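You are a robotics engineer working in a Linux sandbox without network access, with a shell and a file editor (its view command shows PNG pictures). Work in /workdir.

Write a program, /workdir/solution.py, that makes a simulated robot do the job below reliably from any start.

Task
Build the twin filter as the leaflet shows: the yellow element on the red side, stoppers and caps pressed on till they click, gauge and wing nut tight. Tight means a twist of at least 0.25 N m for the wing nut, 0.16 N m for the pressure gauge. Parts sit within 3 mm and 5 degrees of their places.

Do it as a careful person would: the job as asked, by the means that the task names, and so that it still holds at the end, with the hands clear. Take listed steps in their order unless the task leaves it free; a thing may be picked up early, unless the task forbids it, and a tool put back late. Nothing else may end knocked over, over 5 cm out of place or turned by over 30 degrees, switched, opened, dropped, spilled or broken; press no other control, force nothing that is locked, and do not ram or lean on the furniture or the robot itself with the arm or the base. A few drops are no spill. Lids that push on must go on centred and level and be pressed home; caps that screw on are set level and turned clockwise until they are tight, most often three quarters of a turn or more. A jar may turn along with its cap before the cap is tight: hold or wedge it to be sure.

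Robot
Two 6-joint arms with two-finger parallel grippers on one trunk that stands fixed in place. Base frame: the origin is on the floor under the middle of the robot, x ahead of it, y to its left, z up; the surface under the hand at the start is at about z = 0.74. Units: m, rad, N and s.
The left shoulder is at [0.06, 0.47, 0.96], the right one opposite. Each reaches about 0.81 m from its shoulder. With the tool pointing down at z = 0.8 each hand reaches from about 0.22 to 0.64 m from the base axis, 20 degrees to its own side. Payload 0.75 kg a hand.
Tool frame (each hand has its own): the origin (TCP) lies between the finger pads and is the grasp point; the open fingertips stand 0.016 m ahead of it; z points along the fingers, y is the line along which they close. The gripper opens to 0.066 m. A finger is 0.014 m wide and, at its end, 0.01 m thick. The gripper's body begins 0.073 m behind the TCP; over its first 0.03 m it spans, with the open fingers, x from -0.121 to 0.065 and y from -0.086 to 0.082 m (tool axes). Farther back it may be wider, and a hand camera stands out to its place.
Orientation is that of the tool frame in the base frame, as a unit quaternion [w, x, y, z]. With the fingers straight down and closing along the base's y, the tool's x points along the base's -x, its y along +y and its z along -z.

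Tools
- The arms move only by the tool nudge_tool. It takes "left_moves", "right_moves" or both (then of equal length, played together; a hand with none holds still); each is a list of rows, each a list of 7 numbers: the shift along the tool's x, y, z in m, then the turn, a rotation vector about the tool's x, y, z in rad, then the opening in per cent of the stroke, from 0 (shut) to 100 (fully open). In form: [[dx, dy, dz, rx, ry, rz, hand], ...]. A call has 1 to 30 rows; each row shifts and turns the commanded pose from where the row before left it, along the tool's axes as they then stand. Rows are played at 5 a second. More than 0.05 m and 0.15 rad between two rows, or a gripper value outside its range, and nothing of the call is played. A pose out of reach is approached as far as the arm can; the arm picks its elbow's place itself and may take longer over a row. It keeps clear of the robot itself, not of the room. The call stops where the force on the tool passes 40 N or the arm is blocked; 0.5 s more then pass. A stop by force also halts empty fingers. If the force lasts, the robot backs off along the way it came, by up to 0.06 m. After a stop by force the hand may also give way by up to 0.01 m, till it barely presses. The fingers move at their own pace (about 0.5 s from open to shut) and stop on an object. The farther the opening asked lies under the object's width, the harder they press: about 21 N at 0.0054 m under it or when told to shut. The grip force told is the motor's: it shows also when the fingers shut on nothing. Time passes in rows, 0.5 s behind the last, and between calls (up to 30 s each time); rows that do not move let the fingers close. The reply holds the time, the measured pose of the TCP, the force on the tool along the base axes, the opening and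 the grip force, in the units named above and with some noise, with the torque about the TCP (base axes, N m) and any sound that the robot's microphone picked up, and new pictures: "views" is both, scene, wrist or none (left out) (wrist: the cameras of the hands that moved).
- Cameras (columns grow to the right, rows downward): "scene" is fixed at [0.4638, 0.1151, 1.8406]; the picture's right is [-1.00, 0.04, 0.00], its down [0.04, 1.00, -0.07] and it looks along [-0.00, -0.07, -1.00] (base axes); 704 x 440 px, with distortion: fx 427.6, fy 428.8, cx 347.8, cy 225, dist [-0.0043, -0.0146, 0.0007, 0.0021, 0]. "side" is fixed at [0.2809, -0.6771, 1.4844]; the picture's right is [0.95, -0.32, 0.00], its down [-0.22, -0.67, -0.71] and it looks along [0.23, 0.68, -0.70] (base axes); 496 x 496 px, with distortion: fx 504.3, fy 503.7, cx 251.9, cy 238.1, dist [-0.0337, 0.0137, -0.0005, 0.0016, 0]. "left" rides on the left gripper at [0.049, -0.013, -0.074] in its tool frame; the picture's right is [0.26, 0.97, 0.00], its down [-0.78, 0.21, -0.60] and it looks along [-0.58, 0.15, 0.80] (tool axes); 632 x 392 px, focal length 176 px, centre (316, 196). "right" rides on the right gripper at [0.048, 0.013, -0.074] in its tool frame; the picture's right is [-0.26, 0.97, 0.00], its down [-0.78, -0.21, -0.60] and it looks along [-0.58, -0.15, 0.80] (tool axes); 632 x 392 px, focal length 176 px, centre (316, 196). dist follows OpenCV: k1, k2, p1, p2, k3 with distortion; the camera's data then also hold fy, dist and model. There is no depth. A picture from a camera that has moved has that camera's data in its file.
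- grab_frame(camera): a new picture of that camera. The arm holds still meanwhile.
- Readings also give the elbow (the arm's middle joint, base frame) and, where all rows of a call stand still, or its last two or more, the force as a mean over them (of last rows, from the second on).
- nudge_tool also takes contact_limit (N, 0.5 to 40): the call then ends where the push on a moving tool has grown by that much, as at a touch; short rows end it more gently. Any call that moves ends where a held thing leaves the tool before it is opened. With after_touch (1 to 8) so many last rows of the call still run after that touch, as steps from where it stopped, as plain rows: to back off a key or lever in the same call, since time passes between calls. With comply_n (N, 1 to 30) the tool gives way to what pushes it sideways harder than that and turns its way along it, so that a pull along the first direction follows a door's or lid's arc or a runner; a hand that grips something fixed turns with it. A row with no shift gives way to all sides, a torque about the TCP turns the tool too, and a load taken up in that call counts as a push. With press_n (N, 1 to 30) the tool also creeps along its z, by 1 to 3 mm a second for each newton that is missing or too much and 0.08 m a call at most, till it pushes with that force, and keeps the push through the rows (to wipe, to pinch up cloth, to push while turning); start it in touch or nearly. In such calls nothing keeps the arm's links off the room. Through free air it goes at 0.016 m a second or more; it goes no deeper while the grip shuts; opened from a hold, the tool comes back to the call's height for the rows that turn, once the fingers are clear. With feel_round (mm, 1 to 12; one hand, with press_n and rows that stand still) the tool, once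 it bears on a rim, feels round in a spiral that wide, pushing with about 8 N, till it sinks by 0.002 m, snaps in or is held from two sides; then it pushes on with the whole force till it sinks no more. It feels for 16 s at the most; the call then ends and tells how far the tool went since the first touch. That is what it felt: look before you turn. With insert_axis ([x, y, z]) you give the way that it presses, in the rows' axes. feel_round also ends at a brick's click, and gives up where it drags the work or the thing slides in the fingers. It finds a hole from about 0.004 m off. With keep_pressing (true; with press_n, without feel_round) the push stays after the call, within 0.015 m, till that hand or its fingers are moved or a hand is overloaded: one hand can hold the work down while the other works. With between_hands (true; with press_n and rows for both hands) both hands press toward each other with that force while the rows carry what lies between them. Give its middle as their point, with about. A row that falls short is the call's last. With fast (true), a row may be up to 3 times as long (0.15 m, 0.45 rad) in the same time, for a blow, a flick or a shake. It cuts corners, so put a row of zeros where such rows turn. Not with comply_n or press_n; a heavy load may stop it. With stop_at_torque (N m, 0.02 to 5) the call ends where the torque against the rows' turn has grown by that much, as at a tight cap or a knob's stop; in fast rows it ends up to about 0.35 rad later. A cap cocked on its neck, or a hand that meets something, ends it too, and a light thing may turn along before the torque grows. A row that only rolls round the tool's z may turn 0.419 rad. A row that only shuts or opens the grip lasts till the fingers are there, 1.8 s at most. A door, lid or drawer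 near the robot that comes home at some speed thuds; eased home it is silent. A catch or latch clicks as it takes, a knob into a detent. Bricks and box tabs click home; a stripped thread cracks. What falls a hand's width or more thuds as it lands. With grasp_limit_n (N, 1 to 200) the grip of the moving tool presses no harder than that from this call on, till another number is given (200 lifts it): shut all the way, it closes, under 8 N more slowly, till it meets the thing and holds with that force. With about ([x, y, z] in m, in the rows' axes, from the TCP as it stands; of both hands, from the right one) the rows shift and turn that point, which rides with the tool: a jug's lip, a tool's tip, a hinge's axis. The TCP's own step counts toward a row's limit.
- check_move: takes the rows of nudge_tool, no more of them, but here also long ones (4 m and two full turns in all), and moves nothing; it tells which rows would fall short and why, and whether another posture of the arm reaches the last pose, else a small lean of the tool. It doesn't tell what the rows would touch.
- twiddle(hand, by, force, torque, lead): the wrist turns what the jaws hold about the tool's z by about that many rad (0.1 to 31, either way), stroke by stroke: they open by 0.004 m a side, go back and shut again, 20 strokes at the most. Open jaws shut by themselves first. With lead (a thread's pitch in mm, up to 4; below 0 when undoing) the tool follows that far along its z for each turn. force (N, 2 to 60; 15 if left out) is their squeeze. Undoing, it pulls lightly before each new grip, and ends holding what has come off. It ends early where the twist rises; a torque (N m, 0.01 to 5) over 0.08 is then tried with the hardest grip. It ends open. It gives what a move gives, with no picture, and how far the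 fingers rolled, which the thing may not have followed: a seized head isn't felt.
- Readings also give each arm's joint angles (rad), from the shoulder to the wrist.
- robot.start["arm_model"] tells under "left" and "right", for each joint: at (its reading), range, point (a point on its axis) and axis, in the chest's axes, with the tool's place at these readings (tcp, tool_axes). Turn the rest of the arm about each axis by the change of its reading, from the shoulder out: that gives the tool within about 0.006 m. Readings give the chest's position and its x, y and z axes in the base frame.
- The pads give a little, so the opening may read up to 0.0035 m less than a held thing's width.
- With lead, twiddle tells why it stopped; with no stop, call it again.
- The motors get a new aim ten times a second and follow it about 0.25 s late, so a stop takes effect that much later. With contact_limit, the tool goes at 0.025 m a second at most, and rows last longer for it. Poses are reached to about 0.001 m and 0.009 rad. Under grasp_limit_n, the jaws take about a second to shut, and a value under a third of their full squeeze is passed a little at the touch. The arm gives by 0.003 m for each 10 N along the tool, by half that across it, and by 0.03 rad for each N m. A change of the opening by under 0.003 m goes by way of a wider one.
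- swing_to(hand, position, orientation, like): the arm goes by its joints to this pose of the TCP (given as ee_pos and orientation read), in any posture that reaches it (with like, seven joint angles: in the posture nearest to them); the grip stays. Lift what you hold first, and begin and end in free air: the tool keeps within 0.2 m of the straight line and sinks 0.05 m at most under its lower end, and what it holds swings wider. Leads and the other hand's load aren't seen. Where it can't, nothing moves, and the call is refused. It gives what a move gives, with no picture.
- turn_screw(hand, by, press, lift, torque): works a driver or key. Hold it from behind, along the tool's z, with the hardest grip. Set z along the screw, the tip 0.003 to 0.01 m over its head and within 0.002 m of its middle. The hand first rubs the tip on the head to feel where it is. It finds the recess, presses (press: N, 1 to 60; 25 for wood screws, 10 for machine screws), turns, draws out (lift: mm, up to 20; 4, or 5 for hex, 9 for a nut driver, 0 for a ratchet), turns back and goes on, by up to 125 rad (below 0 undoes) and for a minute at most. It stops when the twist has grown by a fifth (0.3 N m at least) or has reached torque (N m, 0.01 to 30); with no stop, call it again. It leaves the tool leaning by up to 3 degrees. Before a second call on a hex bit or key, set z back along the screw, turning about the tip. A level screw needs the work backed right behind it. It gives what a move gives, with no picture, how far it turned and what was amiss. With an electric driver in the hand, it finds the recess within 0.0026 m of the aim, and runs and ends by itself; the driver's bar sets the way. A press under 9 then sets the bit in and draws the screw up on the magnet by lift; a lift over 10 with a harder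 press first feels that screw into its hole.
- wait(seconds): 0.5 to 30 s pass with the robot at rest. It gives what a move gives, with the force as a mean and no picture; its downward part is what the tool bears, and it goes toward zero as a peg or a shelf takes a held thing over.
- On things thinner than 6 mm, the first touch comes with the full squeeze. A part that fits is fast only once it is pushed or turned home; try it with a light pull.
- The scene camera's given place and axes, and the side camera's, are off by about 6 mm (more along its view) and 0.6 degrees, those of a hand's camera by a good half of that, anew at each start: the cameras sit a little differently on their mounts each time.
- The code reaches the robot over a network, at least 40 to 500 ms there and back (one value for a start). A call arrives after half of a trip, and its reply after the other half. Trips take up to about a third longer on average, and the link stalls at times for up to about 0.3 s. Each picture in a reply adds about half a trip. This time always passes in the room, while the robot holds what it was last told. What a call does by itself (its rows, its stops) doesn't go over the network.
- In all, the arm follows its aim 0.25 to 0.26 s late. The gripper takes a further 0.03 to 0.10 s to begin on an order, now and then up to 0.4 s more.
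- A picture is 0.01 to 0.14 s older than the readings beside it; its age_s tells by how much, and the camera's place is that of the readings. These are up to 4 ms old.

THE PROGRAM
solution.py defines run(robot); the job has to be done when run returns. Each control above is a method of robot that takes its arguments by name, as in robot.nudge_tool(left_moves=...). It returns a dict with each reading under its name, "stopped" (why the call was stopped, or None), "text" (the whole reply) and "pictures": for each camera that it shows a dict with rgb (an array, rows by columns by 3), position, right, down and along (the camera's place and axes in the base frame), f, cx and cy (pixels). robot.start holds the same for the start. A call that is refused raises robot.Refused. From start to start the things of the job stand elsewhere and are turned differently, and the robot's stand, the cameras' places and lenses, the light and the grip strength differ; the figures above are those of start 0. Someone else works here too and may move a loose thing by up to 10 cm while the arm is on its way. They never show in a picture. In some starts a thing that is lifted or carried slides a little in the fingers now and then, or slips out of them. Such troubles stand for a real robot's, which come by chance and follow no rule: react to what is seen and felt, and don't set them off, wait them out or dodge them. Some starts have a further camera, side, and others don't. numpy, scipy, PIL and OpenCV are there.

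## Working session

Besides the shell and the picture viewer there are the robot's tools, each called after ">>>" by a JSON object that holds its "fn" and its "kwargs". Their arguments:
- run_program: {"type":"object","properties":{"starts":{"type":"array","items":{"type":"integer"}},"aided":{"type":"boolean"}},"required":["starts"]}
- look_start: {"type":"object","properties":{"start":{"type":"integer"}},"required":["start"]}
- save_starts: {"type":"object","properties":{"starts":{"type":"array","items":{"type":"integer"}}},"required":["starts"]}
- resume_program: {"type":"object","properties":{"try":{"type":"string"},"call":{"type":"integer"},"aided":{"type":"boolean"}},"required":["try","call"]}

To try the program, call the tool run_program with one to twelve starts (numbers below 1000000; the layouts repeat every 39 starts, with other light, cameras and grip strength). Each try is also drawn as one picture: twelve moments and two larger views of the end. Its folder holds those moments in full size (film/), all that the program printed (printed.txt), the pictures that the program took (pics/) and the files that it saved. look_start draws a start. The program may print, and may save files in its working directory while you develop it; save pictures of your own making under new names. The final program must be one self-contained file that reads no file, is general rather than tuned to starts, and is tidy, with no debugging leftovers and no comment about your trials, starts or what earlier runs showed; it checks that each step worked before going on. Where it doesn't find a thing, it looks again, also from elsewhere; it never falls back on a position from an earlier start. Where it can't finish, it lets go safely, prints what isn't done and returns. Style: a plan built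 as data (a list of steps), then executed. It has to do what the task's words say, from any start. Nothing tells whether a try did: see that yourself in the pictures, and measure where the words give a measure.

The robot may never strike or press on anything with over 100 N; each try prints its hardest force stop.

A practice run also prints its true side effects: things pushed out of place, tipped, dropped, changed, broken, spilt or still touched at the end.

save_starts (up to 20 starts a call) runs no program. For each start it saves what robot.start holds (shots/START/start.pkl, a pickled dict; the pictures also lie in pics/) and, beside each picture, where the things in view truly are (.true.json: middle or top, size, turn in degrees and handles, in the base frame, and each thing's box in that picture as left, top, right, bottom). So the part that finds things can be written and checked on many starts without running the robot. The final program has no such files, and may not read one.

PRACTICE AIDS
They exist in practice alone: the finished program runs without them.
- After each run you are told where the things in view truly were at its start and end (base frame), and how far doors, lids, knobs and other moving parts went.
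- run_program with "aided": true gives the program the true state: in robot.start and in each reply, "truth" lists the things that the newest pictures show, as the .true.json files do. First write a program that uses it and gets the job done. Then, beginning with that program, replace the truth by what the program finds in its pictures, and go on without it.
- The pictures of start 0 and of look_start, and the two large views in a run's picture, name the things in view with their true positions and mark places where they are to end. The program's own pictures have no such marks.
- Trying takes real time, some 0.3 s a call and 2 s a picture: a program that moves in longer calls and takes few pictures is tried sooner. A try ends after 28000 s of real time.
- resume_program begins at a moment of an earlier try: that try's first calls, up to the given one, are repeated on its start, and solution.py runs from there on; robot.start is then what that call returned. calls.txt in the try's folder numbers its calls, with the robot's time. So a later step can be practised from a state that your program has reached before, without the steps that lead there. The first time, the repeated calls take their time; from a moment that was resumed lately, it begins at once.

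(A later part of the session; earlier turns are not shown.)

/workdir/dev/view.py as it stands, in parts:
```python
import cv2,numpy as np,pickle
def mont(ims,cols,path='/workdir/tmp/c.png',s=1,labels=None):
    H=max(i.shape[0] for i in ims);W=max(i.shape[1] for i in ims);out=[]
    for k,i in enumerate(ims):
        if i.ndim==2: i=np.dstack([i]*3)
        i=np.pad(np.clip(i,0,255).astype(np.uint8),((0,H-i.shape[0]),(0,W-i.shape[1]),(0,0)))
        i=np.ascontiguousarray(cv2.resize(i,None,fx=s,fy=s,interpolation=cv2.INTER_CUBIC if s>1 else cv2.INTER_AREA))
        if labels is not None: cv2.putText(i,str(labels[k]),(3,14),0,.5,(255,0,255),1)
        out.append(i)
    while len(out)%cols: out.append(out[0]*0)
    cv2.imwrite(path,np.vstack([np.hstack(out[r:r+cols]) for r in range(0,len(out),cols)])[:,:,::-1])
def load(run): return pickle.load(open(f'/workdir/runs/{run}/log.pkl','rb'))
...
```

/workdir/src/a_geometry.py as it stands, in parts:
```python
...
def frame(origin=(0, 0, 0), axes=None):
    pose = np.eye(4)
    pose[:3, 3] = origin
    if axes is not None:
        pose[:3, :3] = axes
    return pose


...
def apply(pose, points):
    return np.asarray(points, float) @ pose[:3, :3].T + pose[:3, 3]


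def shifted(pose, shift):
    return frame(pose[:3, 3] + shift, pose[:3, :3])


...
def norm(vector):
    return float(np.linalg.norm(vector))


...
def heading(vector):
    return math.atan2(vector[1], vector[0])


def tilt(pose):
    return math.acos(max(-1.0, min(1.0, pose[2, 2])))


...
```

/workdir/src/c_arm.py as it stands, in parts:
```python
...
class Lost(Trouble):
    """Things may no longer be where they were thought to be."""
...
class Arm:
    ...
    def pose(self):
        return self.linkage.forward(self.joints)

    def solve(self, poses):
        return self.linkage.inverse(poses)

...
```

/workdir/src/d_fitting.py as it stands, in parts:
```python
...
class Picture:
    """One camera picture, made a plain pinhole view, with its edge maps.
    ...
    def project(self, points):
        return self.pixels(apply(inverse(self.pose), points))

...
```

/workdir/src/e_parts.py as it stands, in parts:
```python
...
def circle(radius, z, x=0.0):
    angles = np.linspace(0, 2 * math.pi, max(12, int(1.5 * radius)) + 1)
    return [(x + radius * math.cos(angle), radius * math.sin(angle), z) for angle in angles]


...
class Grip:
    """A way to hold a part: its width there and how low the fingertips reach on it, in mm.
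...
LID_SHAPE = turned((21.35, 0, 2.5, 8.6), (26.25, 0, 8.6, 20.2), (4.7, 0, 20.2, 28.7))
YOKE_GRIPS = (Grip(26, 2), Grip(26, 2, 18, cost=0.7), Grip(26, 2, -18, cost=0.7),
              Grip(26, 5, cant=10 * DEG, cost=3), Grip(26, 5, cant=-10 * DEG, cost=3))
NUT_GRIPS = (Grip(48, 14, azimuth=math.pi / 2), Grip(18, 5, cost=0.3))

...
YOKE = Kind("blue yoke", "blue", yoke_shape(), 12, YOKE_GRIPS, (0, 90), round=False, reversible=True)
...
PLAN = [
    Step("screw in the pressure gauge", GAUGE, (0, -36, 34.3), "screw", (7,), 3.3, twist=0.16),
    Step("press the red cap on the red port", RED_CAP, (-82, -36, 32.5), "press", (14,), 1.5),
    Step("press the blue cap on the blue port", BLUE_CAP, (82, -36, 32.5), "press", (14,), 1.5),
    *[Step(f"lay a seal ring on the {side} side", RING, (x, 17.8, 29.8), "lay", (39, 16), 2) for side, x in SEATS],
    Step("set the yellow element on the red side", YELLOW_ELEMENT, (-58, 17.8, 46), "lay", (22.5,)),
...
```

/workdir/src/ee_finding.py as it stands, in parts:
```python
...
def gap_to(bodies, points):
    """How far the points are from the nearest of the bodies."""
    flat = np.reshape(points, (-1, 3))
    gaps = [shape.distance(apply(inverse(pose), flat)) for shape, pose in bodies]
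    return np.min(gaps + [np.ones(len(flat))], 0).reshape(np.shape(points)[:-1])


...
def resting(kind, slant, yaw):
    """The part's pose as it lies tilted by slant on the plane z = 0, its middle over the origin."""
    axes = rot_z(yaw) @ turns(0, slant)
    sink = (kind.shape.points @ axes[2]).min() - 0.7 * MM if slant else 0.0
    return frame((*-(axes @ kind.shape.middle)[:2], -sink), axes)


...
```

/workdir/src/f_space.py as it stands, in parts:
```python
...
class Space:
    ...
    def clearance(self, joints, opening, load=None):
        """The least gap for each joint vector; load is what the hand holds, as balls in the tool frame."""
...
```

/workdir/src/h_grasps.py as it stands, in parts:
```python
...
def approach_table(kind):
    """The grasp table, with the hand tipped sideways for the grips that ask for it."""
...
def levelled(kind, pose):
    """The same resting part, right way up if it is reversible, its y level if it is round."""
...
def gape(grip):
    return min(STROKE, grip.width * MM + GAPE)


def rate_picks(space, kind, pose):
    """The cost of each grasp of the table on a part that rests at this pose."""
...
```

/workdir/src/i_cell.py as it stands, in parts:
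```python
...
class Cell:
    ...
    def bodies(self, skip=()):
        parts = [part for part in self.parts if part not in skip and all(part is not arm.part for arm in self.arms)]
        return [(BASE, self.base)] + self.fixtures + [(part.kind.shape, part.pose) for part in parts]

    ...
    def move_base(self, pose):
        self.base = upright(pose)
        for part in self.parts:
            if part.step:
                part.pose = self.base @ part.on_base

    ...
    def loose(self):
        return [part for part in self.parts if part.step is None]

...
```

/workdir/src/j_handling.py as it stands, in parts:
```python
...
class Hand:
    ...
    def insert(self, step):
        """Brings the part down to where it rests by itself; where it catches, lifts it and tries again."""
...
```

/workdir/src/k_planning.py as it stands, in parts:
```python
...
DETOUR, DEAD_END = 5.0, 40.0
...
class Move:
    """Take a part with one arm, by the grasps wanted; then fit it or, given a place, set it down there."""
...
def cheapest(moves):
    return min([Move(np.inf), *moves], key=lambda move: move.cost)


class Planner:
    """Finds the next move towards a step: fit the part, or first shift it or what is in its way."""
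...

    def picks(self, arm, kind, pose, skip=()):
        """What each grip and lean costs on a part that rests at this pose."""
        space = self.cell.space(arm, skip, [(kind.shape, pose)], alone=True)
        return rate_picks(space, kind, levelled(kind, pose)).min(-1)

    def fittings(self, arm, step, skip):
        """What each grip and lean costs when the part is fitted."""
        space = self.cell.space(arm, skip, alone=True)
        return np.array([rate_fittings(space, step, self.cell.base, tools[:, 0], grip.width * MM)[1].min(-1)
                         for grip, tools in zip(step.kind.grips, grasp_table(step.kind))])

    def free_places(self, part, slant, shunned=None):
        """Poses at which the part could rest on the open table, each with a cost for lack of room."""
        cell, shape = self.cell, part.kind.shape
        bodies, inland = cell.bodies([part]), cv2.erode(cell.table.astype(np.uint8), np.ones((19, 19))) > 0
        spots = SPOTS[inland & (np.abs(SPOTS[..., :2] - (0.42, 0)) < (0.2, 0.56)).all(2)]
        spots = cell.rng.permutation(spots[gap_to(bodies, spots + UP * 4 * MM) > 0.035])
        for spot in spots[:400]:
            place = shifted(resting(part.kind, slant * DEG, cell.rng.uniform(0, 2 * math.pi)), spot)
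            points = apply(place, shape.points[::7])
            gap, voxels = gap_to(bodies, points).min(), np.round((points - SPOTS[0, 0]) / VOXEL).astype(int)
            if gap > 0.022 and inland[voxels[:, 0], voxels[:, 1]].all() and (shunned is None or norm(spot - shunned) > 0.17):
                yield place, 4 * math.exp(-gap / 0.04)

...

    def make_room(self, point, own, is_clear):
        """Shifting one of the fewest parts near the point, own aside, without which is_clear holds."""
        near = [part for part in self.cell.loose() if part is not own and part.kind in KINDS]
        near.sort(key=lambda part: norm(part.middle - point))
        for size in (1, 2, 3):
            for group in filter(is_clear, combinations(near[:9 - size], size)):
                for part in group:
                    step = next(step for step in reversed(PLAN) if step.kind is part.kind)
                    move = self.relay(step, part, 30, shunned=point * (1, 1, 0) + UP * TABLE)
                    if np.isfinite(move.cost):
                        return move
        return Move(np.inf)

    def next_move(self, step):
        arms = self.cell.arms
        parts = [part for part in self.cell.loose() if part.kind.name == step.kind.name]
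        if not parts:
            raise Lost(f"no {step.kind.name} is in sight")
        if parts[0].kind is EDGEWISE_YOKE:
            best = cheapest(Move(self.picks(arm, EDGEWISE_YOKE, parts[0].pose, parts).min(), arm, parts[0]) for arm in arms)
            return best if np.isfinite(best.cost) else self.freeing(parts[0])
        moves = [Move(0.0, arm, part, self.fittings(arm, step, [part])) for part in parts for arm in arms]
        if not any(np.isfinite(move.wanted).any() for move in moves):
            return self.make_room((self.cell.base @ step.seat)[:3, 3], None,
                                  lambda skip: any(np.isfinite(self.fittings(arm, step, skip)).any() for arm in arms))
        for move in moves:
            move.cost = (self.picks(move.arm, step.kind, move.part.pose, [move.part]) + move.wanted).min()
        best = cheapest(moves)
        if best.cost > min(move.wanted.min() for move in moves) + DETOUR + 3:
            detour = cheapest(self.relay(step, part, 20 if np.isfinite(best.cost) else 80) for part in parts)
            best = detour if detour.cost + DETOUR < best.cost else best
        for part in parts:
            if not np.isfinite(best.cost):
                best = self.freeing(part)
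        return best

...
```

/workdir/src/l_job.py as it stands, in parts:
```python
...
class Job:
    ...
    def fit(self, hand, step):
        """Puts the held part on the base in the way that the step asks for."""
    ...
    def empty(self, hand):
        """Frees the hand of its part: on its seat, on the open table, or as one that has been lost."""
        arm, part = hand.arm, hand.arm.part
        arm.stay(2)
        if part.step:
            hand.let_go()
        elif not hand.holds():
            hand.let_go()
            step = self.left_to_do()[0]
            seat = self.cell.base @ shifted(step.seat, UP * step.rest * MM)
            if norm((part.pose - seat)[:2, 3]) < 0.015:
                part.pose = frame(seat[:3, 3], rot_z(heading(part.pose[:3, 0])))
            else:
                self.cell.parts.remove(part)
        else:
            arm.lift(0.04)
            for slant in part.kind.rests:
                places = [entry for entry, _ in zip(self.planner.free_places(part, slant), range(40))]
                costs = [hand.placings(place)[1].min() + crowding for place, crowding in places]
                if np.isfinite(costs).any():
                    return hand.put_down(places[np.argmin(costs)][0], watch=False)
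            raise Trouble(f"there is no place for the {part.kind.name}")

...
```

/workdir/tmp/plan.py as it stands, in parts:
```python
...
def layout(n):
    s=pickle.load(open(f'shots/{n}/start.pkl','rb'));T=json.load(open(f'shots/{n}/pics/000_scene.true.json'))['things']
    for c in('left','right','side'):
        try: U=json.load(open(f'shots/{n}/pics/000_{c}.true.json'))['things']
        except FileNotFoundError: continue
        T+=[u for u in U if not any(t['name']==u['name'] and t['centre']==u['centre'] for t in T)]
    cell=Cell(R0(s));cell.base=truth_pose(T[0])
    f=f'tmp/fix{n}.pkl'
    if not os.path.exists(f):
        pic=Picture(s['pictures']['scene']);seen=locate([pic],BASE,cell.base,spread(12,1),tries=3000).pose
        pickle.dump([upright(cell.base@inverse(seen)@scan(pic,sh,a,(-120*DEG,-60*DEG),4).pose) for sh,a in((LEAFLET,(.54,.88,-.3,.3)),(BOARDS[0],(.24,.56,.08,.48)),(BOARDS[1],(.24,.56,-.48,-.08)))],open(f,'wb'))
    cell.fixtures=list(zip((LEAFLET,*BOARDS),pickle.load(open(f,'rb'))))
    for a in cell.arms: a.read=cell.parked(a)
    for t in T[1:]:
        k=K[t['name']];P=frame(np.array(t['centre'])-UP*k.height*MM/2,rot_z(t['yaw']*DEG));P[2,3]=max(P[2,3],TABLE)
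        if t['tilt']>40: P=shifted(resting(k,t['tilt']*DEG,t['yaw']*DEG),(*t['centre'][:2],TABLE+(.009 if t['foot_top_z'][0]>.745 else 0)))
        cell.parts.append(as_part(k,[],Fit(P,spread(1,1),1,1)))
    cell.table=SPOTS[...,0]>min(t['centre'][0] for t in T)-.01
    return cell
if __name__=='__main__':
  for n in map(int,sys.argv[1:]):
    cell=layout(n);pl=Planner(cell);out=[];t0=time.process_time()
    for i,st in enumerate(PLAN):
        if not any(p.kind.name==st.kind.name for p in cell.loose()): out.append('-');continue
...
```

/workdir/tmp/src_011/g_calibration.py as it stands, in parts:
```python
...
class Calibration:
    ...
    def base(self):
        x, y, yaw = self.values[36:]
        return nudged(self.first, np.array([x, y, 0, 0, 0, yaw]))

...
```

```bash
cd /workdir && cat > tmp/tab.py <<'E'
import sys; sys.path.insert(0,'tmp')
from plan import *
# true table edge from the scene picture
out={}
for n in range(39):
    s=pickle.load(open(f'shots/{n}/start.pkl','rb'));pic=Picture(s['pictures']['scene'])
    px=np.round(pic.project(SPOTS.reshape(-1,3))).astype(int);ok=(px[:,0]>=0)&(px[:,0]<pic.width)&(px[:,1]>=0)&(px[:,1]<pic.height)
    c=pic.rgb[px[:,1].clip(0,pic.height-1),px[:,0].clip(0,pic.width-1)].astype(float)
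    g=((c[:,1]>1.08*c[:,0])&(c[:,1]>1.05*c[:,2])&(c[:,1]>70)&ok).reshape(SPOTS.shape[:2])
    rows=np.flatnonzero(g.mean(1)>.15);T=json.load(open(f'shots/{n}/pics/000_scene.true.json'))['things']
    out[n]=SPOTS[rows[0],0,0];print(n,'edge %.3f'%out[n],'base',T[0]['centre'][:2],T[0]['yaw'],'minx',min(t['centre'][0] for t in T))
pickle.dump(out,open('tmp/edge.pkl','wb'))
E
python tmp/tab.py
```

```text
0 edge 0.312 base [0.44, 0.045] 24.0 minx 0.331
1 edge 0.188 base [0.37, 0.15] -90.0 minx 0.238
2 edge 0.208 base [0.369, 0.02] -89.0 minx 0.212
3 edge 0.296 base [0.47, -0.05] -90.0 minx 0.324
4 edge 0.200 base [0.325, -0.054] 63.0 minx 0.247
5 edge 0.220 base [0.43, -0.016] -6.0 minx 0.231
6 edge 0.256 base [0.403, 0.019] -83.0 minx 0.273
7 edge 0.260 base [0.401, -0.085] -90.0 minx 0.286
8 edge 0.200 base [0.375, -0.032] -93.0 minx 0.227
9 edge 0.196 base [0.383, -0.133] -90.0 minx 0.22
10 edge 0.204 base [0.375, 0.026] -90.0 minx 0.251
11 edge 0.260 base [0.375, -0.011] -86.0 minx 0.299
12 edge 0.252 base [0.416, 0.094] -88.0 minx 0.27
13 edge 0.192 base [0.363, -0.03] -93.0 minx 0.235
14 edge 0.244 base [0.338, -0.021] -84.0 minx 0.302
15 edge 0.208 base [0.385, -0.037] -89.0 minx 0.263
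16 edge 0.256 base [0.364, -0.034] -101.0 minx 0.301
17 edge 0.196 base [0.37, 0.05] -90.0 minx 0.244
18 edge 0.244 base [0.372, -0.011] -37.0 minx 0.298
19 edge 0.260 base [0.442, 0.02] -94.0 minx 0.275
20 edge 0.196 base [0.354, 0.143] 93.0 minx 0.216
21 edge 0.244 base [0.42, -0.05] -90.0 minx 0.268
22 edge 0.252 base [0.43, 0.002] -91.0 minx 0.29
23 edge 0.212 base [0.37, 0.036] -89.0 minx 0.223
24 edge 0.188 base [0.338, -0.153] 59.0 minx 0.278
25 edge 0.212 base [0.37, 0.05] -90.0 minx 0.246
26 edge 0.208 base [0.331, 0.036] -102.0 minx 0.222
27 edge 0.200 base [0.386, 0.033] -89.0 minx 0.226
28 edge 0.256 base [0.44, -0.048] -89.0 minx 0.27
29 edge 0.248 base [0.398, 0.015] -89.0 minx 0.279
30 edge 0.252 base [0.413, -0.107] -90.0 minx 0.27
31 edge 0.208 base [0.39, -0.164] 81.0 minx 0.228
32 edge 0.200 base [0.367, -0.069] -91.0 minx 0.235
33 edge 0.248 base [0.359, 0.043] 96.0 minx 0.251
34 edge 0.204 base [0.37, -0.05] -90.0 minx 0.229
35 edge 0.244 base [0.433, -0.007] -92.0 minx 0.279
36 edge 0.268 base [0.441, 0.032] -90.0 minx 0.279
37 edge 0.240 base [0.408, -0.166] -91.0 minx 0.292
38 edge 0.208 base [0.396, 0.061] -94.0 minx 0.23
```

```bash
cd /workdir && sed -i "s|cell.table=SPOTS\[...,0\]>min(t\['centre'\]\[0\] for t in T)-.01|cell.table=SPOTS[...,0]>pickle.load(open('tmp/edge.pkl','rb'))[n]|" tmp/plan.py && cat > tmp/map.py <<'E'
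import sys; sys.path.insert(0,'tmp')
from plan import *
kind=K[sys.argv[1]];tiles=[]
for n in map(int,sys.argv[2:]):
    cell=layout(n);pl=Planner(cell)
    s=pickle.load(open(f'shots/{n}/start.pkl','rb'));pic=Picture(s['pictures']['scene']);im=cv2.resize(pic.rgb[:,:,::-1],None,fx=2,fy=2)
    own=[p for p in cell.parts if p.kind is kind]
    for x in np.arange(.2,.7,.02):
        for y in np.arange(-.3,.3,.02):
            P=frame((x,y,TABLE));pts=apply(P,kind.shape.points[::3]);gap=gap_to(cell.bodies(own),pts).min()
            if gap<.004: continue
            ok=[np.isfinite(pl.picks(a,kind,P,own)).any() for a in cell.arms]
            u=(pic.project(P[:3,3])*2).astype(int)
            if any(ok): cv2.circle(im,tuple(u),4 if gap>.022 else 2,(255,255,255) if all(ok) else (0,0,255) if ok[0] else (255,0,0),-1)
    im=im[120:760,380:1000];cv2.putText(im,str(n),(10,30),0,1,(0,255,255),2);tiles.append(im)
while len(tiles)%3: tiles.append(tiles[0]*0)
cv2.imwrite('tmp/c.png',np.vstack([np.hstack(tiles[i:i+3]) for i in range(0,len(tiles),3)]))
E
time python tmp/map.py "seal ring" 3 8 16 19 30 35
```

```text
real	1m55.791s
user	1m49.417s
sys	0m1.425s
```

View /workdir/tmp/c.png

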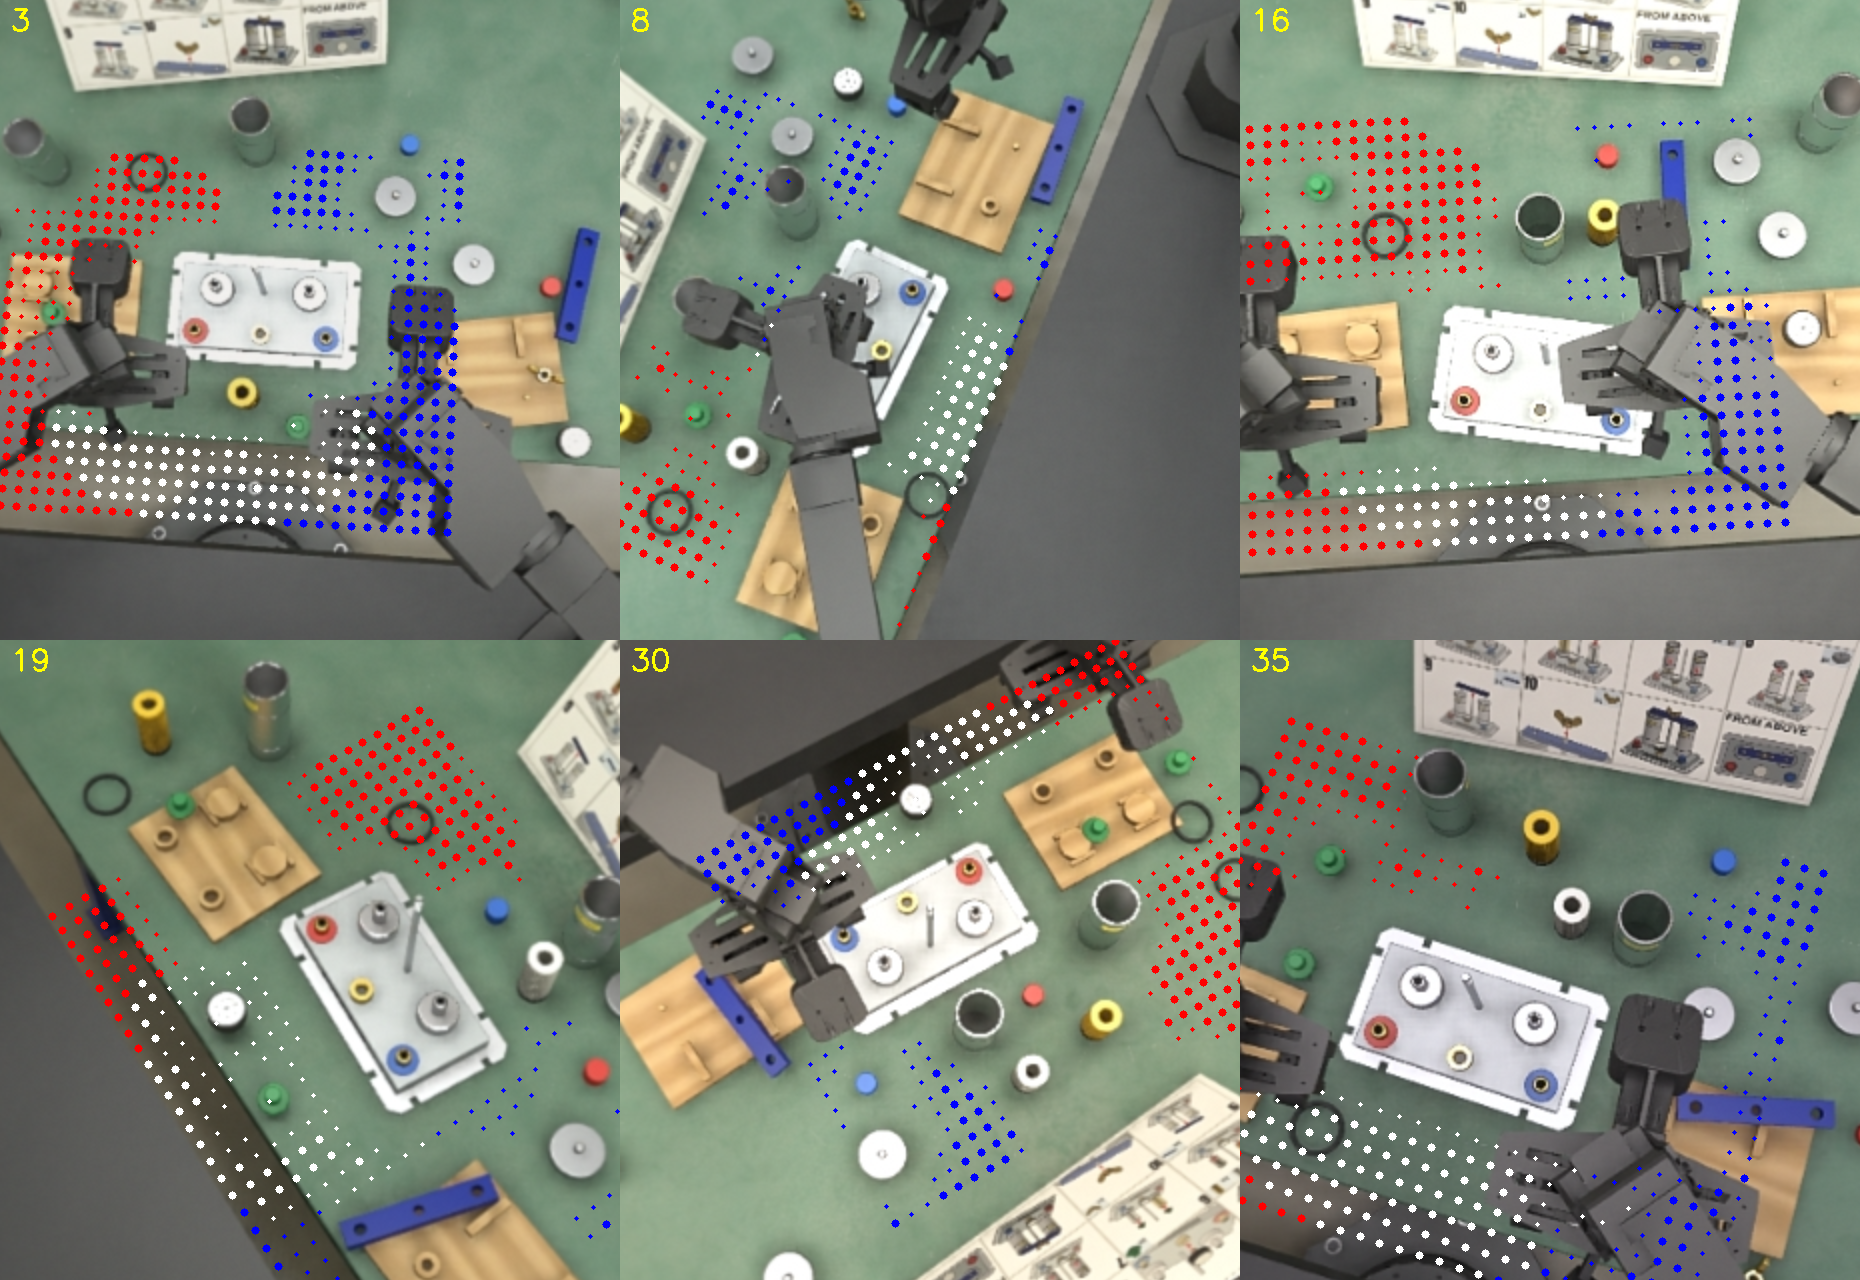

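```bash
cd /workdir && cat > tmp/dbg.py <<'E'
import sys; sys.path.insert(0,'tmp')
from plan import *
def show(c): return [[(int(round(l/DEG)),float(round(x,1))) for l,x in zip(LEANS,f) if np.isfinite(x)] for f in c]
for n,name in ((5,'blue yoke'),(8,'blue yoke'),(35,'green stopper')):
    cell=layout(n);pl=Planner(cell);print(n,'base',cell.base[:2,3].round(3),round(heading(cell.base[:3,0])/DEG))
    todo=[]
    for st in PLAN:
        if st.kind.name==name: todo.append(st);continue
        if todo: break
        p=[p for p in cell.loose() if p.kind is st.kind]
        if p: p[0].step,p[0].on_base=st,st.seat
    cell.move_base(cell.base)
    for st in todo:
        for a in cell.arms: print(' ',st.name[-14:],a.side,show(pl.fittings(a,st,[])))
    for r in cell.loose():
        if r.kind.name==name:
            for a in cell.arms: print('  part',r.pose[:3,3].round(3),round(heading(r.pose[:3,0])/DEG),a.side,show(pl.picks(a,r.kind,r.pose,[r])))
E
python tmp/dbg.py | cut -c1-420
```

```text
5 base [ 0.43 -0.02] -6
  d and the lids left [[(-70, 1.6), (-60, 1.2), (-50, 0.9), (-40, 0.7), (-30, 0.6), (-20, 0.5), (20, 0.4), (30, 0.5), (40, 0.7), (50, 0.9), (60, 1.3)], [(-70, 1.6), (-60, 1.1), (-50, 0.9), (-40, 0.7), (-30, 0.5), (-20, 0.4), (-10, 0.5), (20, 0.6), (30, 0.5), (40, 0.6), (50, 0.9)], [(-70, 1.6), (-60, 1.1), (-50, 0.9), (-40, 0.7), (-30, 0.5), (-20, 0.6), (10, 0.6), (20, 0.3), (30, 0.4), (40, 0.6), (50, 0.9), (60, 1.2),
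  d and the lids right [[(-70, 1.5), (-60, 1.1), (-50, 0.9), (-40, 0.7), (-30, 0.6), (-20, 0.7), (20, 0.8), (30, 0.5), (40, 0.7), (50, 0.9), (60, 1.3)], [(-70, 1.5), (-60, 1.1), (-50, 0.9), (-40, 0.7), (-30, 0.5), (-20, 0.5), (30, 0.6), (40, 0.7), (50, 0.9)], [(-70, 1.5), (-60, 1.1), (-50, 0.9), (-40, 0.7), (-30, 0.6), (-20, 1.5), (20, 0.5), (30, 0.5), (40, 0.7), (50, 0.9), (60, 1.1), (70, 1.4)], [(-70, 1.4), (-60, 1
  part [ 0.23 -0.31  0.74] 88 left [[], [], [], [], []]
  part [ 0.23 -0.31  0.74] 88 right [[], [], [], [], []]
8 base [ 0.38 -0.03] -93
  d and the lids left [[(-70, 1.7), (-60, 1.3), (-50, 1.0), (-40, 0.7), (-30, 0.6), (-20, 0.5), (20, 0.3), (30, 0.4), (40, 0.6), (50, 0.9), (60, 1.4)], [(-70, 1.7), (-60, 1.3), (-50, 0.9), (-40, 0.7), (-30, 0.5), (-20, 0.4), (-10, 0.5), (20, 0.6), (30, 0.4), (40, 0.6), (50, 0.9)], [(-70, 1.7), (-60, 1.2), (-50, 0.9), (-40, 0.7), (-30, 0.6), (-20, 0.6), (10, 0.6), (20, 0.3), (30, 0.4), (40, 0.6), (50, 0.9), (60, 1.3),
  d and the lids right [[(-70, 1.8), (-60, 1.4), (-50, 1.1), (-40, 0.8), (-30, 0.6), (-20, 0.4), (-10, 0.3), (0, 0.2), (10, 0.2), (20, 0.3), (30, 0.5), (40, 0.7), (50, 1.0), (60, 1.6)], [(-70, 1.8), (-60, 1.3), (-50, 1.0), (-40, 0.8), (-30, 0.6), (-20, 0.4), (-10, 0.3), (0, 0.2), (10, 0.2), (20, 0.3), (30, 0.4), (40, 0.7), (50, 1.0)], [(-70, 1.8), (-60, 1.4), (-50, 1.0), (-40, 0.8), (-30, 0.6), (-20, 0.4), (-10, 0.3)
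  part [ 0.24 -0.37  0.74] -87 left [[], [], [], [], []]
  part [ 0.24 -0.37  0.74] -87 right [[], [], [], [], []]
35 base [ 0.43 -0.01] -92
  yellow element left [[(-80, 1.7), (-70, 1.4), (-60, 1.1), (-50, 0.9), (-40, 0.7), (-30, 0.5), (-20, 0.4), (-10, 0.3), (0, 0.4), (10, 0.2), (20, 0.3), (30, 0.5), (40, 0.7), (50, 0.9), (60, 1.2), (70, 1.4), (80, 1.8), (90, 2.2)], [(-80, 2.4), (-70, 2.0), (-60, 1.7), (-50, 1.5), (-40, 1.3), (-30, 1.1), (-20, 1.0), (-10, 1.0), (0, 1.1), (10, 0.8), (20, 0.9), (30, 1.1), (40, 1.3), (50, 1.5), (60, 1.8), (70, 2.1), (80, 2
  yellow element right [[(-80, 2.0), (-70, 1.6), (-60, 1.3), (-50, 1.0), (-40, 0.8), (-30, 0.7), (-20, 1.1), (30, 0.6), (40, 0.7), (50, 1.0), (60, 1.3), (70, 1.6), (80, 2.0), (90, 2.6)], [(-80, 2.7), (-70, 2.2), (-60, 1.9), (-50, 1.6), (-40, 1.4), (-30, 1.3), (-20, 1.5), (20, 2.2), (30, 1.2), (40, 1.3), (50, 1.5), (60, 1.9), (70, 2.3), (80, 2.7), (90, 3.4)]]
   white element left [[(-80, 2.0), (-70, 1.6), (-60, 1.3), (-50, 1.0), (-40, 0.8), (-30, 0.8), (30, 0.6), (40, 0.7), (50, 1.0), (60, 1.3), (70, 1.7), (80, 2.1), (90, 2.6)], [(-80, 2.7), (-70, 2.2), (-60, 1.9), (-50, 1.6), (-40, 1.4), (-30, 1.4), (30, 1.4), (40, 1.3), (50, 1.5), (60, 1.9), (70, 2.3), (80, 2.8), (90, 3.4)]]
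   white element right [[(-80, 1.6), (-70, 1.3), (-60, 1.1), (-50, 0.9), (-40, 0.7), (-30, 0.5), (-20, 0.4), (-10, 0.3), (0, 0.1), (10, 0.2), (20, 0.3), (30, 0.5), (40, 0.7), (50, 0.9), (60, 1.2), (70, 1.4), (80, 1.7), (90, 2.2)], [(-80, 2.3), (-70, 1.9), (-60, 1.7), (-50, 1.4), (-40, 1.3), (-30, 1.1), (-20, 1.0), (-10, 1.0), (0, 0.9), (10, 0.8), (20, 0.9), (30, 1.1), (40, 1.3), (50, 1.5), (60, 1.8), (70, 2.0), (80, 
  part [0.44 0.18 0.74] 109 left [[], []]
  part [0.44 0.18 0.74] 109 right [[], []]
  part [0.55 0.19 0.74] -168 left [[(-40, 1.3), (-30, 1.0), (-20, 0.9), (-10, 0.8), (0, 0.9), (10, 0.7), (20, 0.8), (30, 1.0), (40, 1.3), (50, 1.6), (60, 1.9)], [(-40, 3.3), (-30, 3.1), (-20, 3.0), (-10, 2.9), (0, 3.0), (10, 2.7), (20, 2.8), (30, 3.1), (40, 3.4), (50, 3.7)]]
  part [0.55 0.19 0.74] -168 right [[], []]
```

```bash
cd /workdir && cat > tmp/crop.py <<'E'
import sys; sys.path.insert(0,'tmp')
from plan import *
def top(pic,c,half=.13,z=TABLE+.01,n=400):
    g=np.moveaxis(np.mgrid[half:-half:n*1j,half:-half:n*1j],0,-1)+c[:2]
    px=pic.project(np.dstack([g,np.full(g.shape[:2],z)]).reshape(-1,3)).reshape(n,n,2).astype(np.float32)
    return cv2.remap(pic.rgb[:,:,::-1].copy(),px,None,cv2.INTER_CUBIC)
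if __name__=='__main__':
  tiles=[]
  for n in range(39):
    s=pickle.load(open(f'shots/{n}/start.pkl','rb'));pic=Picture(s['pictures']['scene'])
    T=json.load(open(f'shots/{n}/pics/000_scene.true.json'))['things']
    for t in T:
        if t['name']=='blue yoke':
            im=top(pic,np.array(t['centre']),n=240);cv2.putText(im,f"{n} {t['centre'][0]:.2f} t{t['tilt']:.0f}",(4,18),0,.6,(0,255,255),2);tiles.append(im)
  while len(tiles)%8: tiles.append(tiles[0]*0)
  cv2.imwrite('tmp/c.png',np.vstack([np.hstack(tiles[i:i+8]) for i in range(0,len(tiles),8)]))
E
python tmp/crop.py && echo ok
```

```text
ok
```

View /workdir/tmp/c.png

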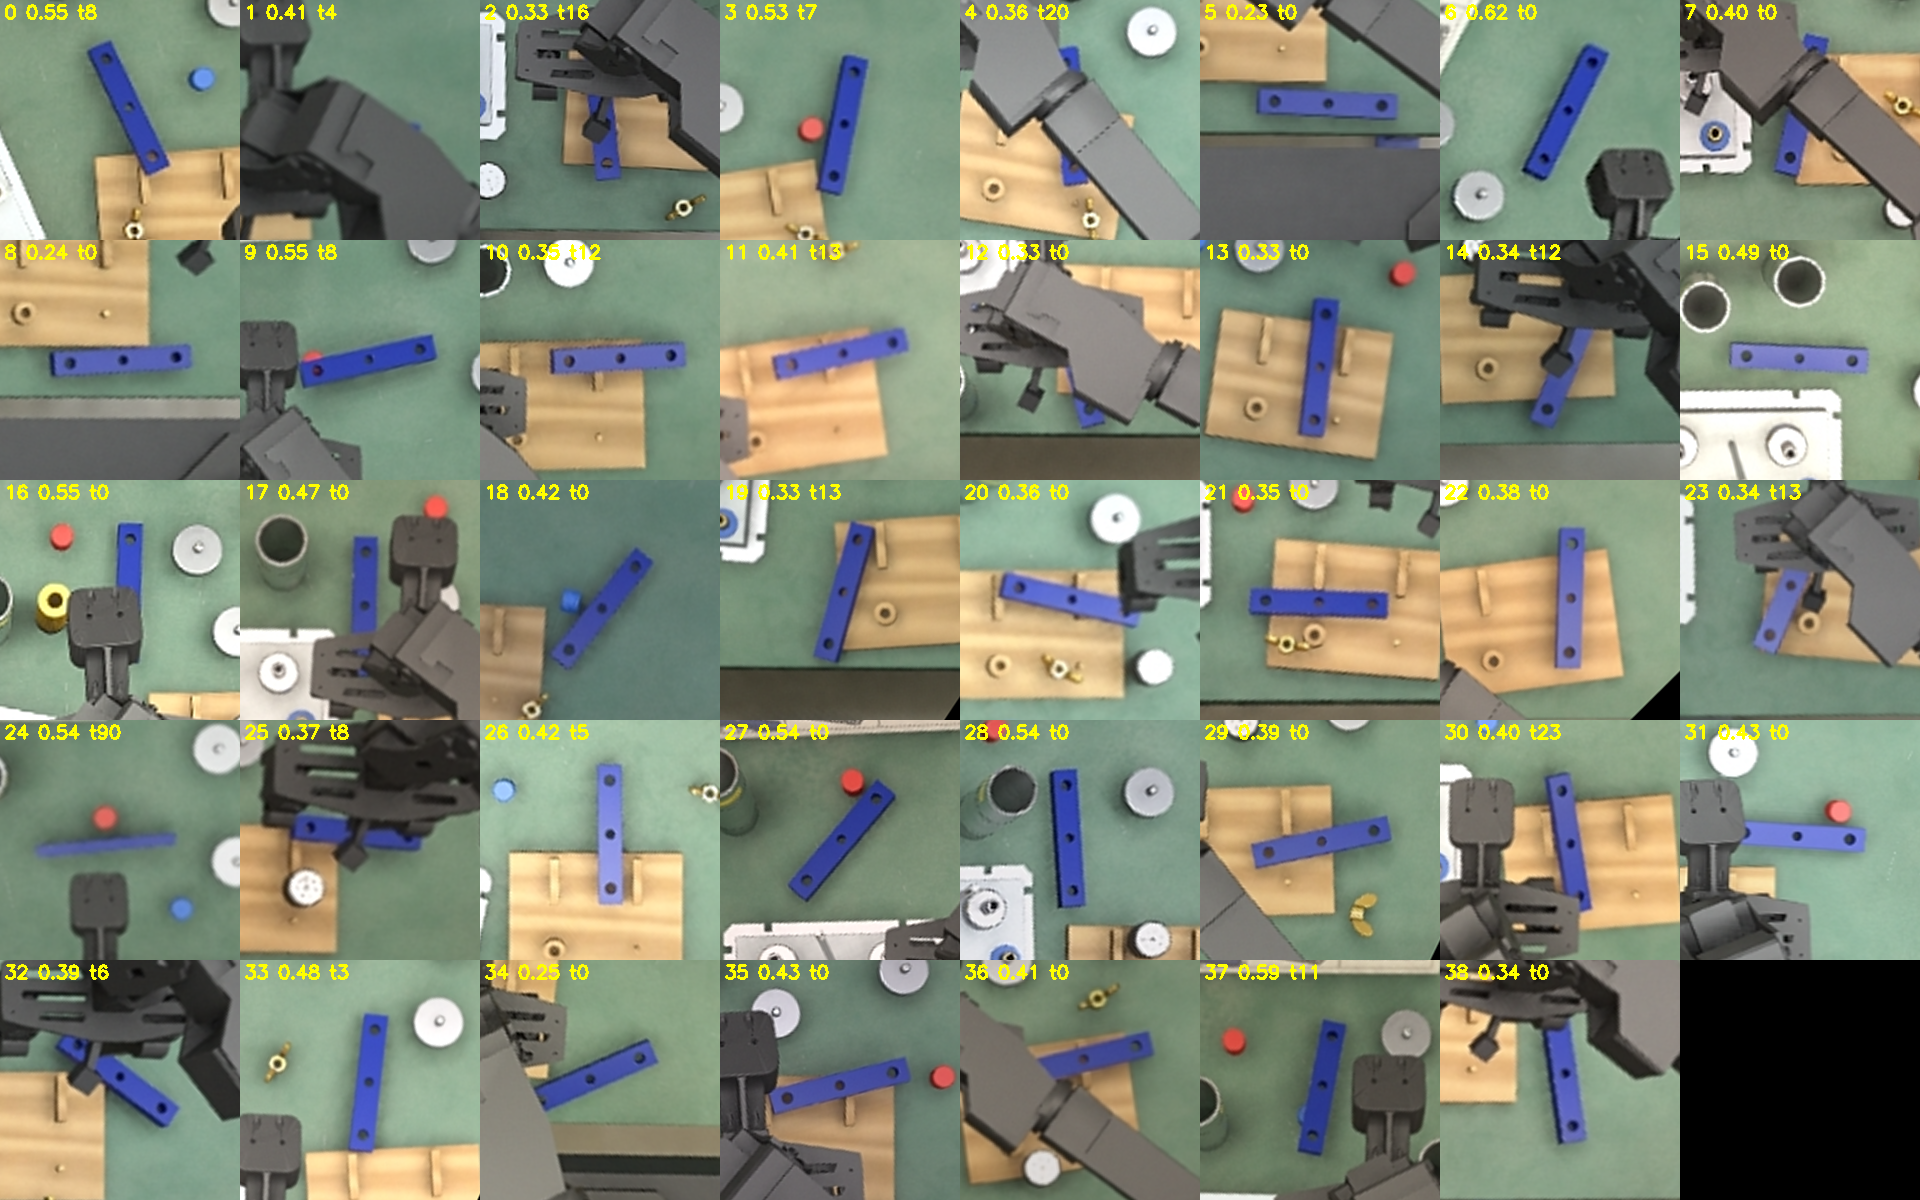

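```bash
cd /workdir && python - <<'E'
import re
p='src/e_parts.py';s=open(p).read()
a=s.index('YOKE_GRIPS = ');b=s.index('NUT_GRIPS =')
s=s[:a]+'''YOKE_GRIPS = tuple(Grip(26, 5 if cant else 2, along, cant=cant * DEG, cost=(along / 22) ** 2 + 0.3 * abs(cant))
                   for along in (0, -18, 18, -46, 46) for cant in (0, -10, 10))
'''+s[b:]
open(p,'w').write(s)
p='src/k_planning.py';s=open(p).read()
a=s.index('    def picks(');b=s.index('    def fittings(')
s=s[:a]+'''    def picks(self, arm, kind, pose, skip=()):
        """What each grip and lean costs on a part that rests at this pose; one that another lies on has none."""
        space = self.cell.space(arm, skip, [(kind.shape, pose)], alone=True)
        others = [(part.kind.shape, part.pose) for part in self.cell.loose() if part not in skip]
        pinned = gap_to(others, apply(pose, kind.shape.points) + UP * 6 * MM).min() < -3 * MM
        return rate_picks(space, kind, levelled(kind, pose)).min(-1) + (np.inf if pinned else 0.0)

'''+s[b:]
a=s.index('    def free_places(');b=s.index('    def make_room(')
s=s[:a]+'''    def free_places(self, part, slant, arms, shunned=None):
        """Poses at which the part could rest on the table, each with a cost for lack of room.

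        Roomy ones that are near to all these arms tend to come first.
        """
        cell, shape, bodies = self.cell, part.kind.shape, self.cell.bodies([part])
        inland = cv2.distanceTransform(np.pad(cell.table.astype(np.uint8), 1), cv2.DIST_L2, 5)[1:-1, 1:-1] * VOXEL
        room = np.minimum(inland, gap_to(bodies, SPOTS + UP * 4 * MM))
        far = np.max([np.linalg.norm(SPOTS - arm.linkage.shoulder, axis=2) for arm in arms], 0)
        ranks = (far - 0.6).clip(0) / 0.04 + 3 * np.exp(-room / 0.05) + cell.rng.uniform(0, 1.5, room.shape)
        usable = (room > 0.02) & (np.abs(SPOTS[..., :2] - (0.42, 0)) < (0.22, 0.56)).all(2)
        if shunned is not None:
            usable &= np.linalg.norm(SPOTS[..., :2] - shunned[:2], axis=2) > 0.17
        spots = SPOTS[usable][np.argsort(ranks[usable])]
        while len(spots):
            spot, spots = spots[0], spots[np.linalg.norm(spots - spots[0], axis=1) > 0.012]
            place = shifted(resting(part.kind, slant * DEG, cell.rng.uniform(0, 2 * math.pi)), spot)
            points = apply(place, shape.points[::5])
            row, column = np.round((points - SPOTS[0, 0])[:, :2] / VOXEL).astype(int).clip(0, np.subtract(room.shape, 1)).T
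            gap = min(gap_to(bodies, points).min(), inland[row, column].min() - 5 * MM)
            if gap > 7 * MM:
                yield place, 3 * math.exp(-gap / 0.04) + 4 * math.exp(-gap / 0.008)

    def relay(self, step, part, tries, shunned=None):
        """Setting the part down, as upright as can be, at a place from where it is easier to fit."""
        arms, kind = self.cell.arms, part.kind
        picks = [self.picks(arm, kind, part.pose, [part]) for arm in arms]
        if not np.isfinite(picks).any():
            return Move(np.inf)
        fittings, best = [self.fittings(arm, step, [part]) for arm in arms], Move(np.inf)
        needed = [arms[np.min(costs, (1, 2)).argmin()] for costs in (picks, fittings) if np.isfinite(costs).any()]
        if np.isfinite(fittings[arms.index(needed[0])]).any():
            needed = needed[:1]
        for slant in [rest for rest in kind.rests if rest == 0 or rest * DEG < tilt(levelled(kind, part.pose)) - 0.5]:
            for index, (place, crowding) in enumerate(self.free_places(part, slant, needed, shunned)):
                if index == tries or (index >= 14 and best.cost < DEAD_END):
                    break
                there = [self.picks(arm, kind, place, [part]) for arm in arms]
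                later = crowding + min(np.add(there, fittings).min(), DEAD_END)
                best = cheapest([best] + [Move((pick + wanted).min() + later, arm, part, wanted, place)
                                          for arm, pick, wanted in zip(arms, picks, there)])
            if np.isfinite(best.cost):
                break
        return best

    def aside(self, part, point):
        """Shifting a part away from the point."""
        return self.relay(next(step for step in reversed(PLAN) if step.kind is part.kind), part, 30, point)

'''+s[b:]
s=s.replace('''                for part in group:
                    step = next(step for step in reversed(PLAN) if step.kind is part.kind)
                    move = self.relay(step, part, 30, shunned=point * (1, 1, 0) + UP * TABLE)
                    if np.isfinite(move.cost):
''','''                for move in (self.aside(part, point) for part in group):
                    if np.isfinite(move.cost):
''')
s=s.replace('''        if not parts:
            raise Lost(f"no {step.kind.name} is in sight")
''','''        if not parts:
            return self.uncovering(step.kind)
''')
s+='''
    def uncovering(self, kind):
        """Shifting the yoke where it lies aslant, as a part that is not in sight may be under it."""
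        for part in self.cell.loose():
            if part.kind is YOKE and tilt(levelled(YOKE, part.pose)) > 3 * DEG:
                return self.aside(part, part.middle)
        raise Lost(f"no {kind.name} is in sight")
'''
open(p,'w').write(s)
p='src/l_job.py';s=open(p).read()
s=s.replace("self.planner.free_places(part, slant)","self.planner.free_places(part, slant, [arm])")
open(p,'w').write(s)
E
(python tmp/plan.py 3 8 9 15 16 5 & python tmp/plan.py 19 22 30 35 37 24; wait)
```

```text
3 6s r3 r2 r3 l2 [ring l 8] r1 l1 l4 l1 r1 l1 r4 r1 r1 r1 r3
19 8s r4 r2 l3 l1 [ring l 5] r1 l1 r1 l1 r1 l1 r2 r2 r2 r1 r4
8 9s r3 r1 r1 l1 [ring l 5] r1 l1 l2 l1 l2 r1 r2 r1 r1 r9 r1
22 9s r4 l3 r1 l2 [BLOCK tube l 3] [ring l 6] r1 l1 l2 l1 l1 l1 r1 r2 r1 r1 l3
30 12s r3 [BLOCK tube r 2] r2 r1 l2 [ring l 6] r1 r3 r2 l1 l3 r1 r2 r1 r1 r3 r1
35 11s r3 r2 r3 l1 [ring l 5] r1 r4 r2 l1 FAIL(green stopper) r2 l2 r1 r1 r1 r3
37 21s r3 r3 [BLOCK yoke r 2] r1 l2 [ring l 6] r1 r0 [element l 3] r0 r1 [stopper l 4] r0 r0 r1 r1 r1 r1 r1
24 9s r2 r1 r1 [ring l 5] r1 l4 r1 l1 r1 l1 r1 r1 r1 r1 topple0 r1 r1
9 82s r3 [BLOCK yoke r 2] r1 r1 l2 [ring l 5] r2 [BLOCK tube r 2] r2 r0 r1 [stopper l 41] [stopper l 41] [stopper l 41] [stopper l 41] [stopper l 41] [stopper l 41] r1 r1 r1 r1 r1 r1
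15 7s r3 r1 r1 l1 [ring l 5] r1 l1 l2 l1 l1 r1 r2 r1 r1 r2 r1
16 24s r3 r3 r1 l1 [ring l 43] [ring l 43] [ring l 43] [ring l 43] [ring l 43] [ring l 43] r1 l2 l1 l2 r1 r1 r1 r1 r1 r1
5 5s r4 r1 r2 l1 l3 l1 r2 l1 l1 r1 l2 r1 r1 FAIL(blue yoke) r3
```

```bash
cd /workdir && cat >> tmp/plan.py <<'E'
E
python - <<'E'
s=open('/workdir/tmp/plan.py').read()
s=s.replace("if __name__=='__main__':\n  for n in map(int,sys.argv[1:]):\n    cell=layout(n)","def sim(n,upto=99):\n    cell=layout(n)").replace("enumerate(PLAN):","enumerate(PLAN[:upto]):")
s+="    return cell,pl\nif __name__=='__main__':\n  for n in map(int,sys.argv[1:]): sim(n)\n"
open('/workdir/tmp/plan.py','w').write(s)
E
cat > tmp/dbg.py <<'E'
import sys; sys.path.insert(0,'tmp')
from plan import *
def show(c): return [[(int(round(l/DEG)),float(round(x,1))) for l,x in zip(LEANS,f) if np.isfinite(x)] for f in c]
cell,pl=sim(9,8)
for p in cell.loose(): print(p.kind.name,p.pose[:3,3].round(3))
st=PLAN[8];p=[p for p in cell.loose() if p.kind is STOPPER][0]
for a in cell.arms: print(a.side,show(pl.fittings(a,st,[p])))
for (pl_,c),_ in zip(pl.free_places(p,0,cell.arms),range(10)): print(pl_[:2,3].round(3),round(c,1),[np.isfinite(pl.picks(a,STOPPER,pl_,[p])).sum() for a in cell.arms])
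cell,pl=sim(5,13);p=[p for p in cell.loose() if p.kind is YOKE][0];a=cell.arms[1]
print(p.pose[:3,3],[T[:2,3] for s,T in cell.fixtures])
sp=cell.space(a,alone=True)
for g,t in zip(YOKE.grips,approach_table(YOKE)):
    T=(p.pose@t).reshape(-1,4,4);q=a.solve(T);ok=(a.room(q)>0)&(T[:,2,2]<0)
    c=sp.clearance(q[ok],gape(g));print(g.along,round(g.cant/DEG),ok.sum(),(c.max()*1e3).round(1))
E
python tmp/dbg.py | cut -c1-420
```

```text
9 11s r3 [BLOCK yoke r 2] r1 r1 l2 [ring l 5] r2 [BLOCK tube r 2] r2 r0 r1
polished tube [ 0.37 -0.56  0.74]
tube lid [ 0.53 -0.49  0.74]
polished tube [ 0.57 -0.16  0.74]
tube lid [ 0.68 -0.42  0.74]
blue yoke [ 0.38 -0.4   0.74]
green stopper [0.52 0.17 0.74]
wing nut [ 0.22 -0.36  0.74]
left [[(-70, 2.7), (70, 2.6)], [(70, 3.5)]]
right [[(-80, 1.4), (-70, 1.1), (-60, 0.9), (-50, 0.7), (-40, 0.6), (-30, 0.4), (-20, 0.3), (-10, 0.1), (0, 0.0), (10, 0.2), (20, 0.3), (30, 0.5), (40, 0.7), (50, 0.9), (60, 1.0), (70, 1.2), (80, 1.5), (90, 1.8)], [(-80, 2.0), (-70, 1.7), (-60, 1.5), (-50, 1.3), (-40, 1.1), (-30, 1.0), (-20, 0.9), (-10, 0.8), (0, 0.8), (10, 0.8), (20, 1.0), (30, 1.1), (40, 1.3), (50, 1.4), (60, 1.6), (70, 1.8), (80, 2.1), (90, 2.5)]]
[ 0.25 -0.02] 1.3 [np.int64(19), np.int64(19)]
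[ 0.26 -0.05] 1.2 [np.int64(19), np.int64(17)]
[0.25 0.05] 1.3 [np.int64(19), np.int64(19)]
[0.25 0.03] 1.3 [np.int64(19), np.int64(19)]
[0.26 0.01] 1.4 [np.int64(19), np.int64(17)]
[ 0.25 -0.01] 1.5 [np.int64(19), np.int64(18)]
[ 0.26 -0.02] 1.4 [np.int64(19), np.int64(19)]
[0.24 0.02] 1.9 [np.int64(19), np.int64(19)]
[ 0.26 -0.04] 1.2 [np.int64(20), np.int64(17)]
[ 0.24 -0.03] 1.9 [np.int64(20), np.int64(19)]
5 5s r4 r1 r2 l1 l3 l1 r2 l1 l1 r1 l2 r1 r1
[ 0.23 -0.31  0.74] [array([0.64, 0.14]), array([0.32, 0.29]), array([ 0.33, -0.21])]
0 0 32 -11.2
0 -10 23 -1.4
0 10 35 -1.4
-18 0 35 -11.2
-18 -10 22 -1.4
-18 10 36 -1.4
18 0 30 -11.2
18 -10 22 -1.4
18 10 34 -1.4
-46 0 34 -11.2
-46 -10 22 -1.4
-46 10 35 -1.4
46 0 29 -11.2
46 -10 23 -1.4
46 10 34 -1.4
```

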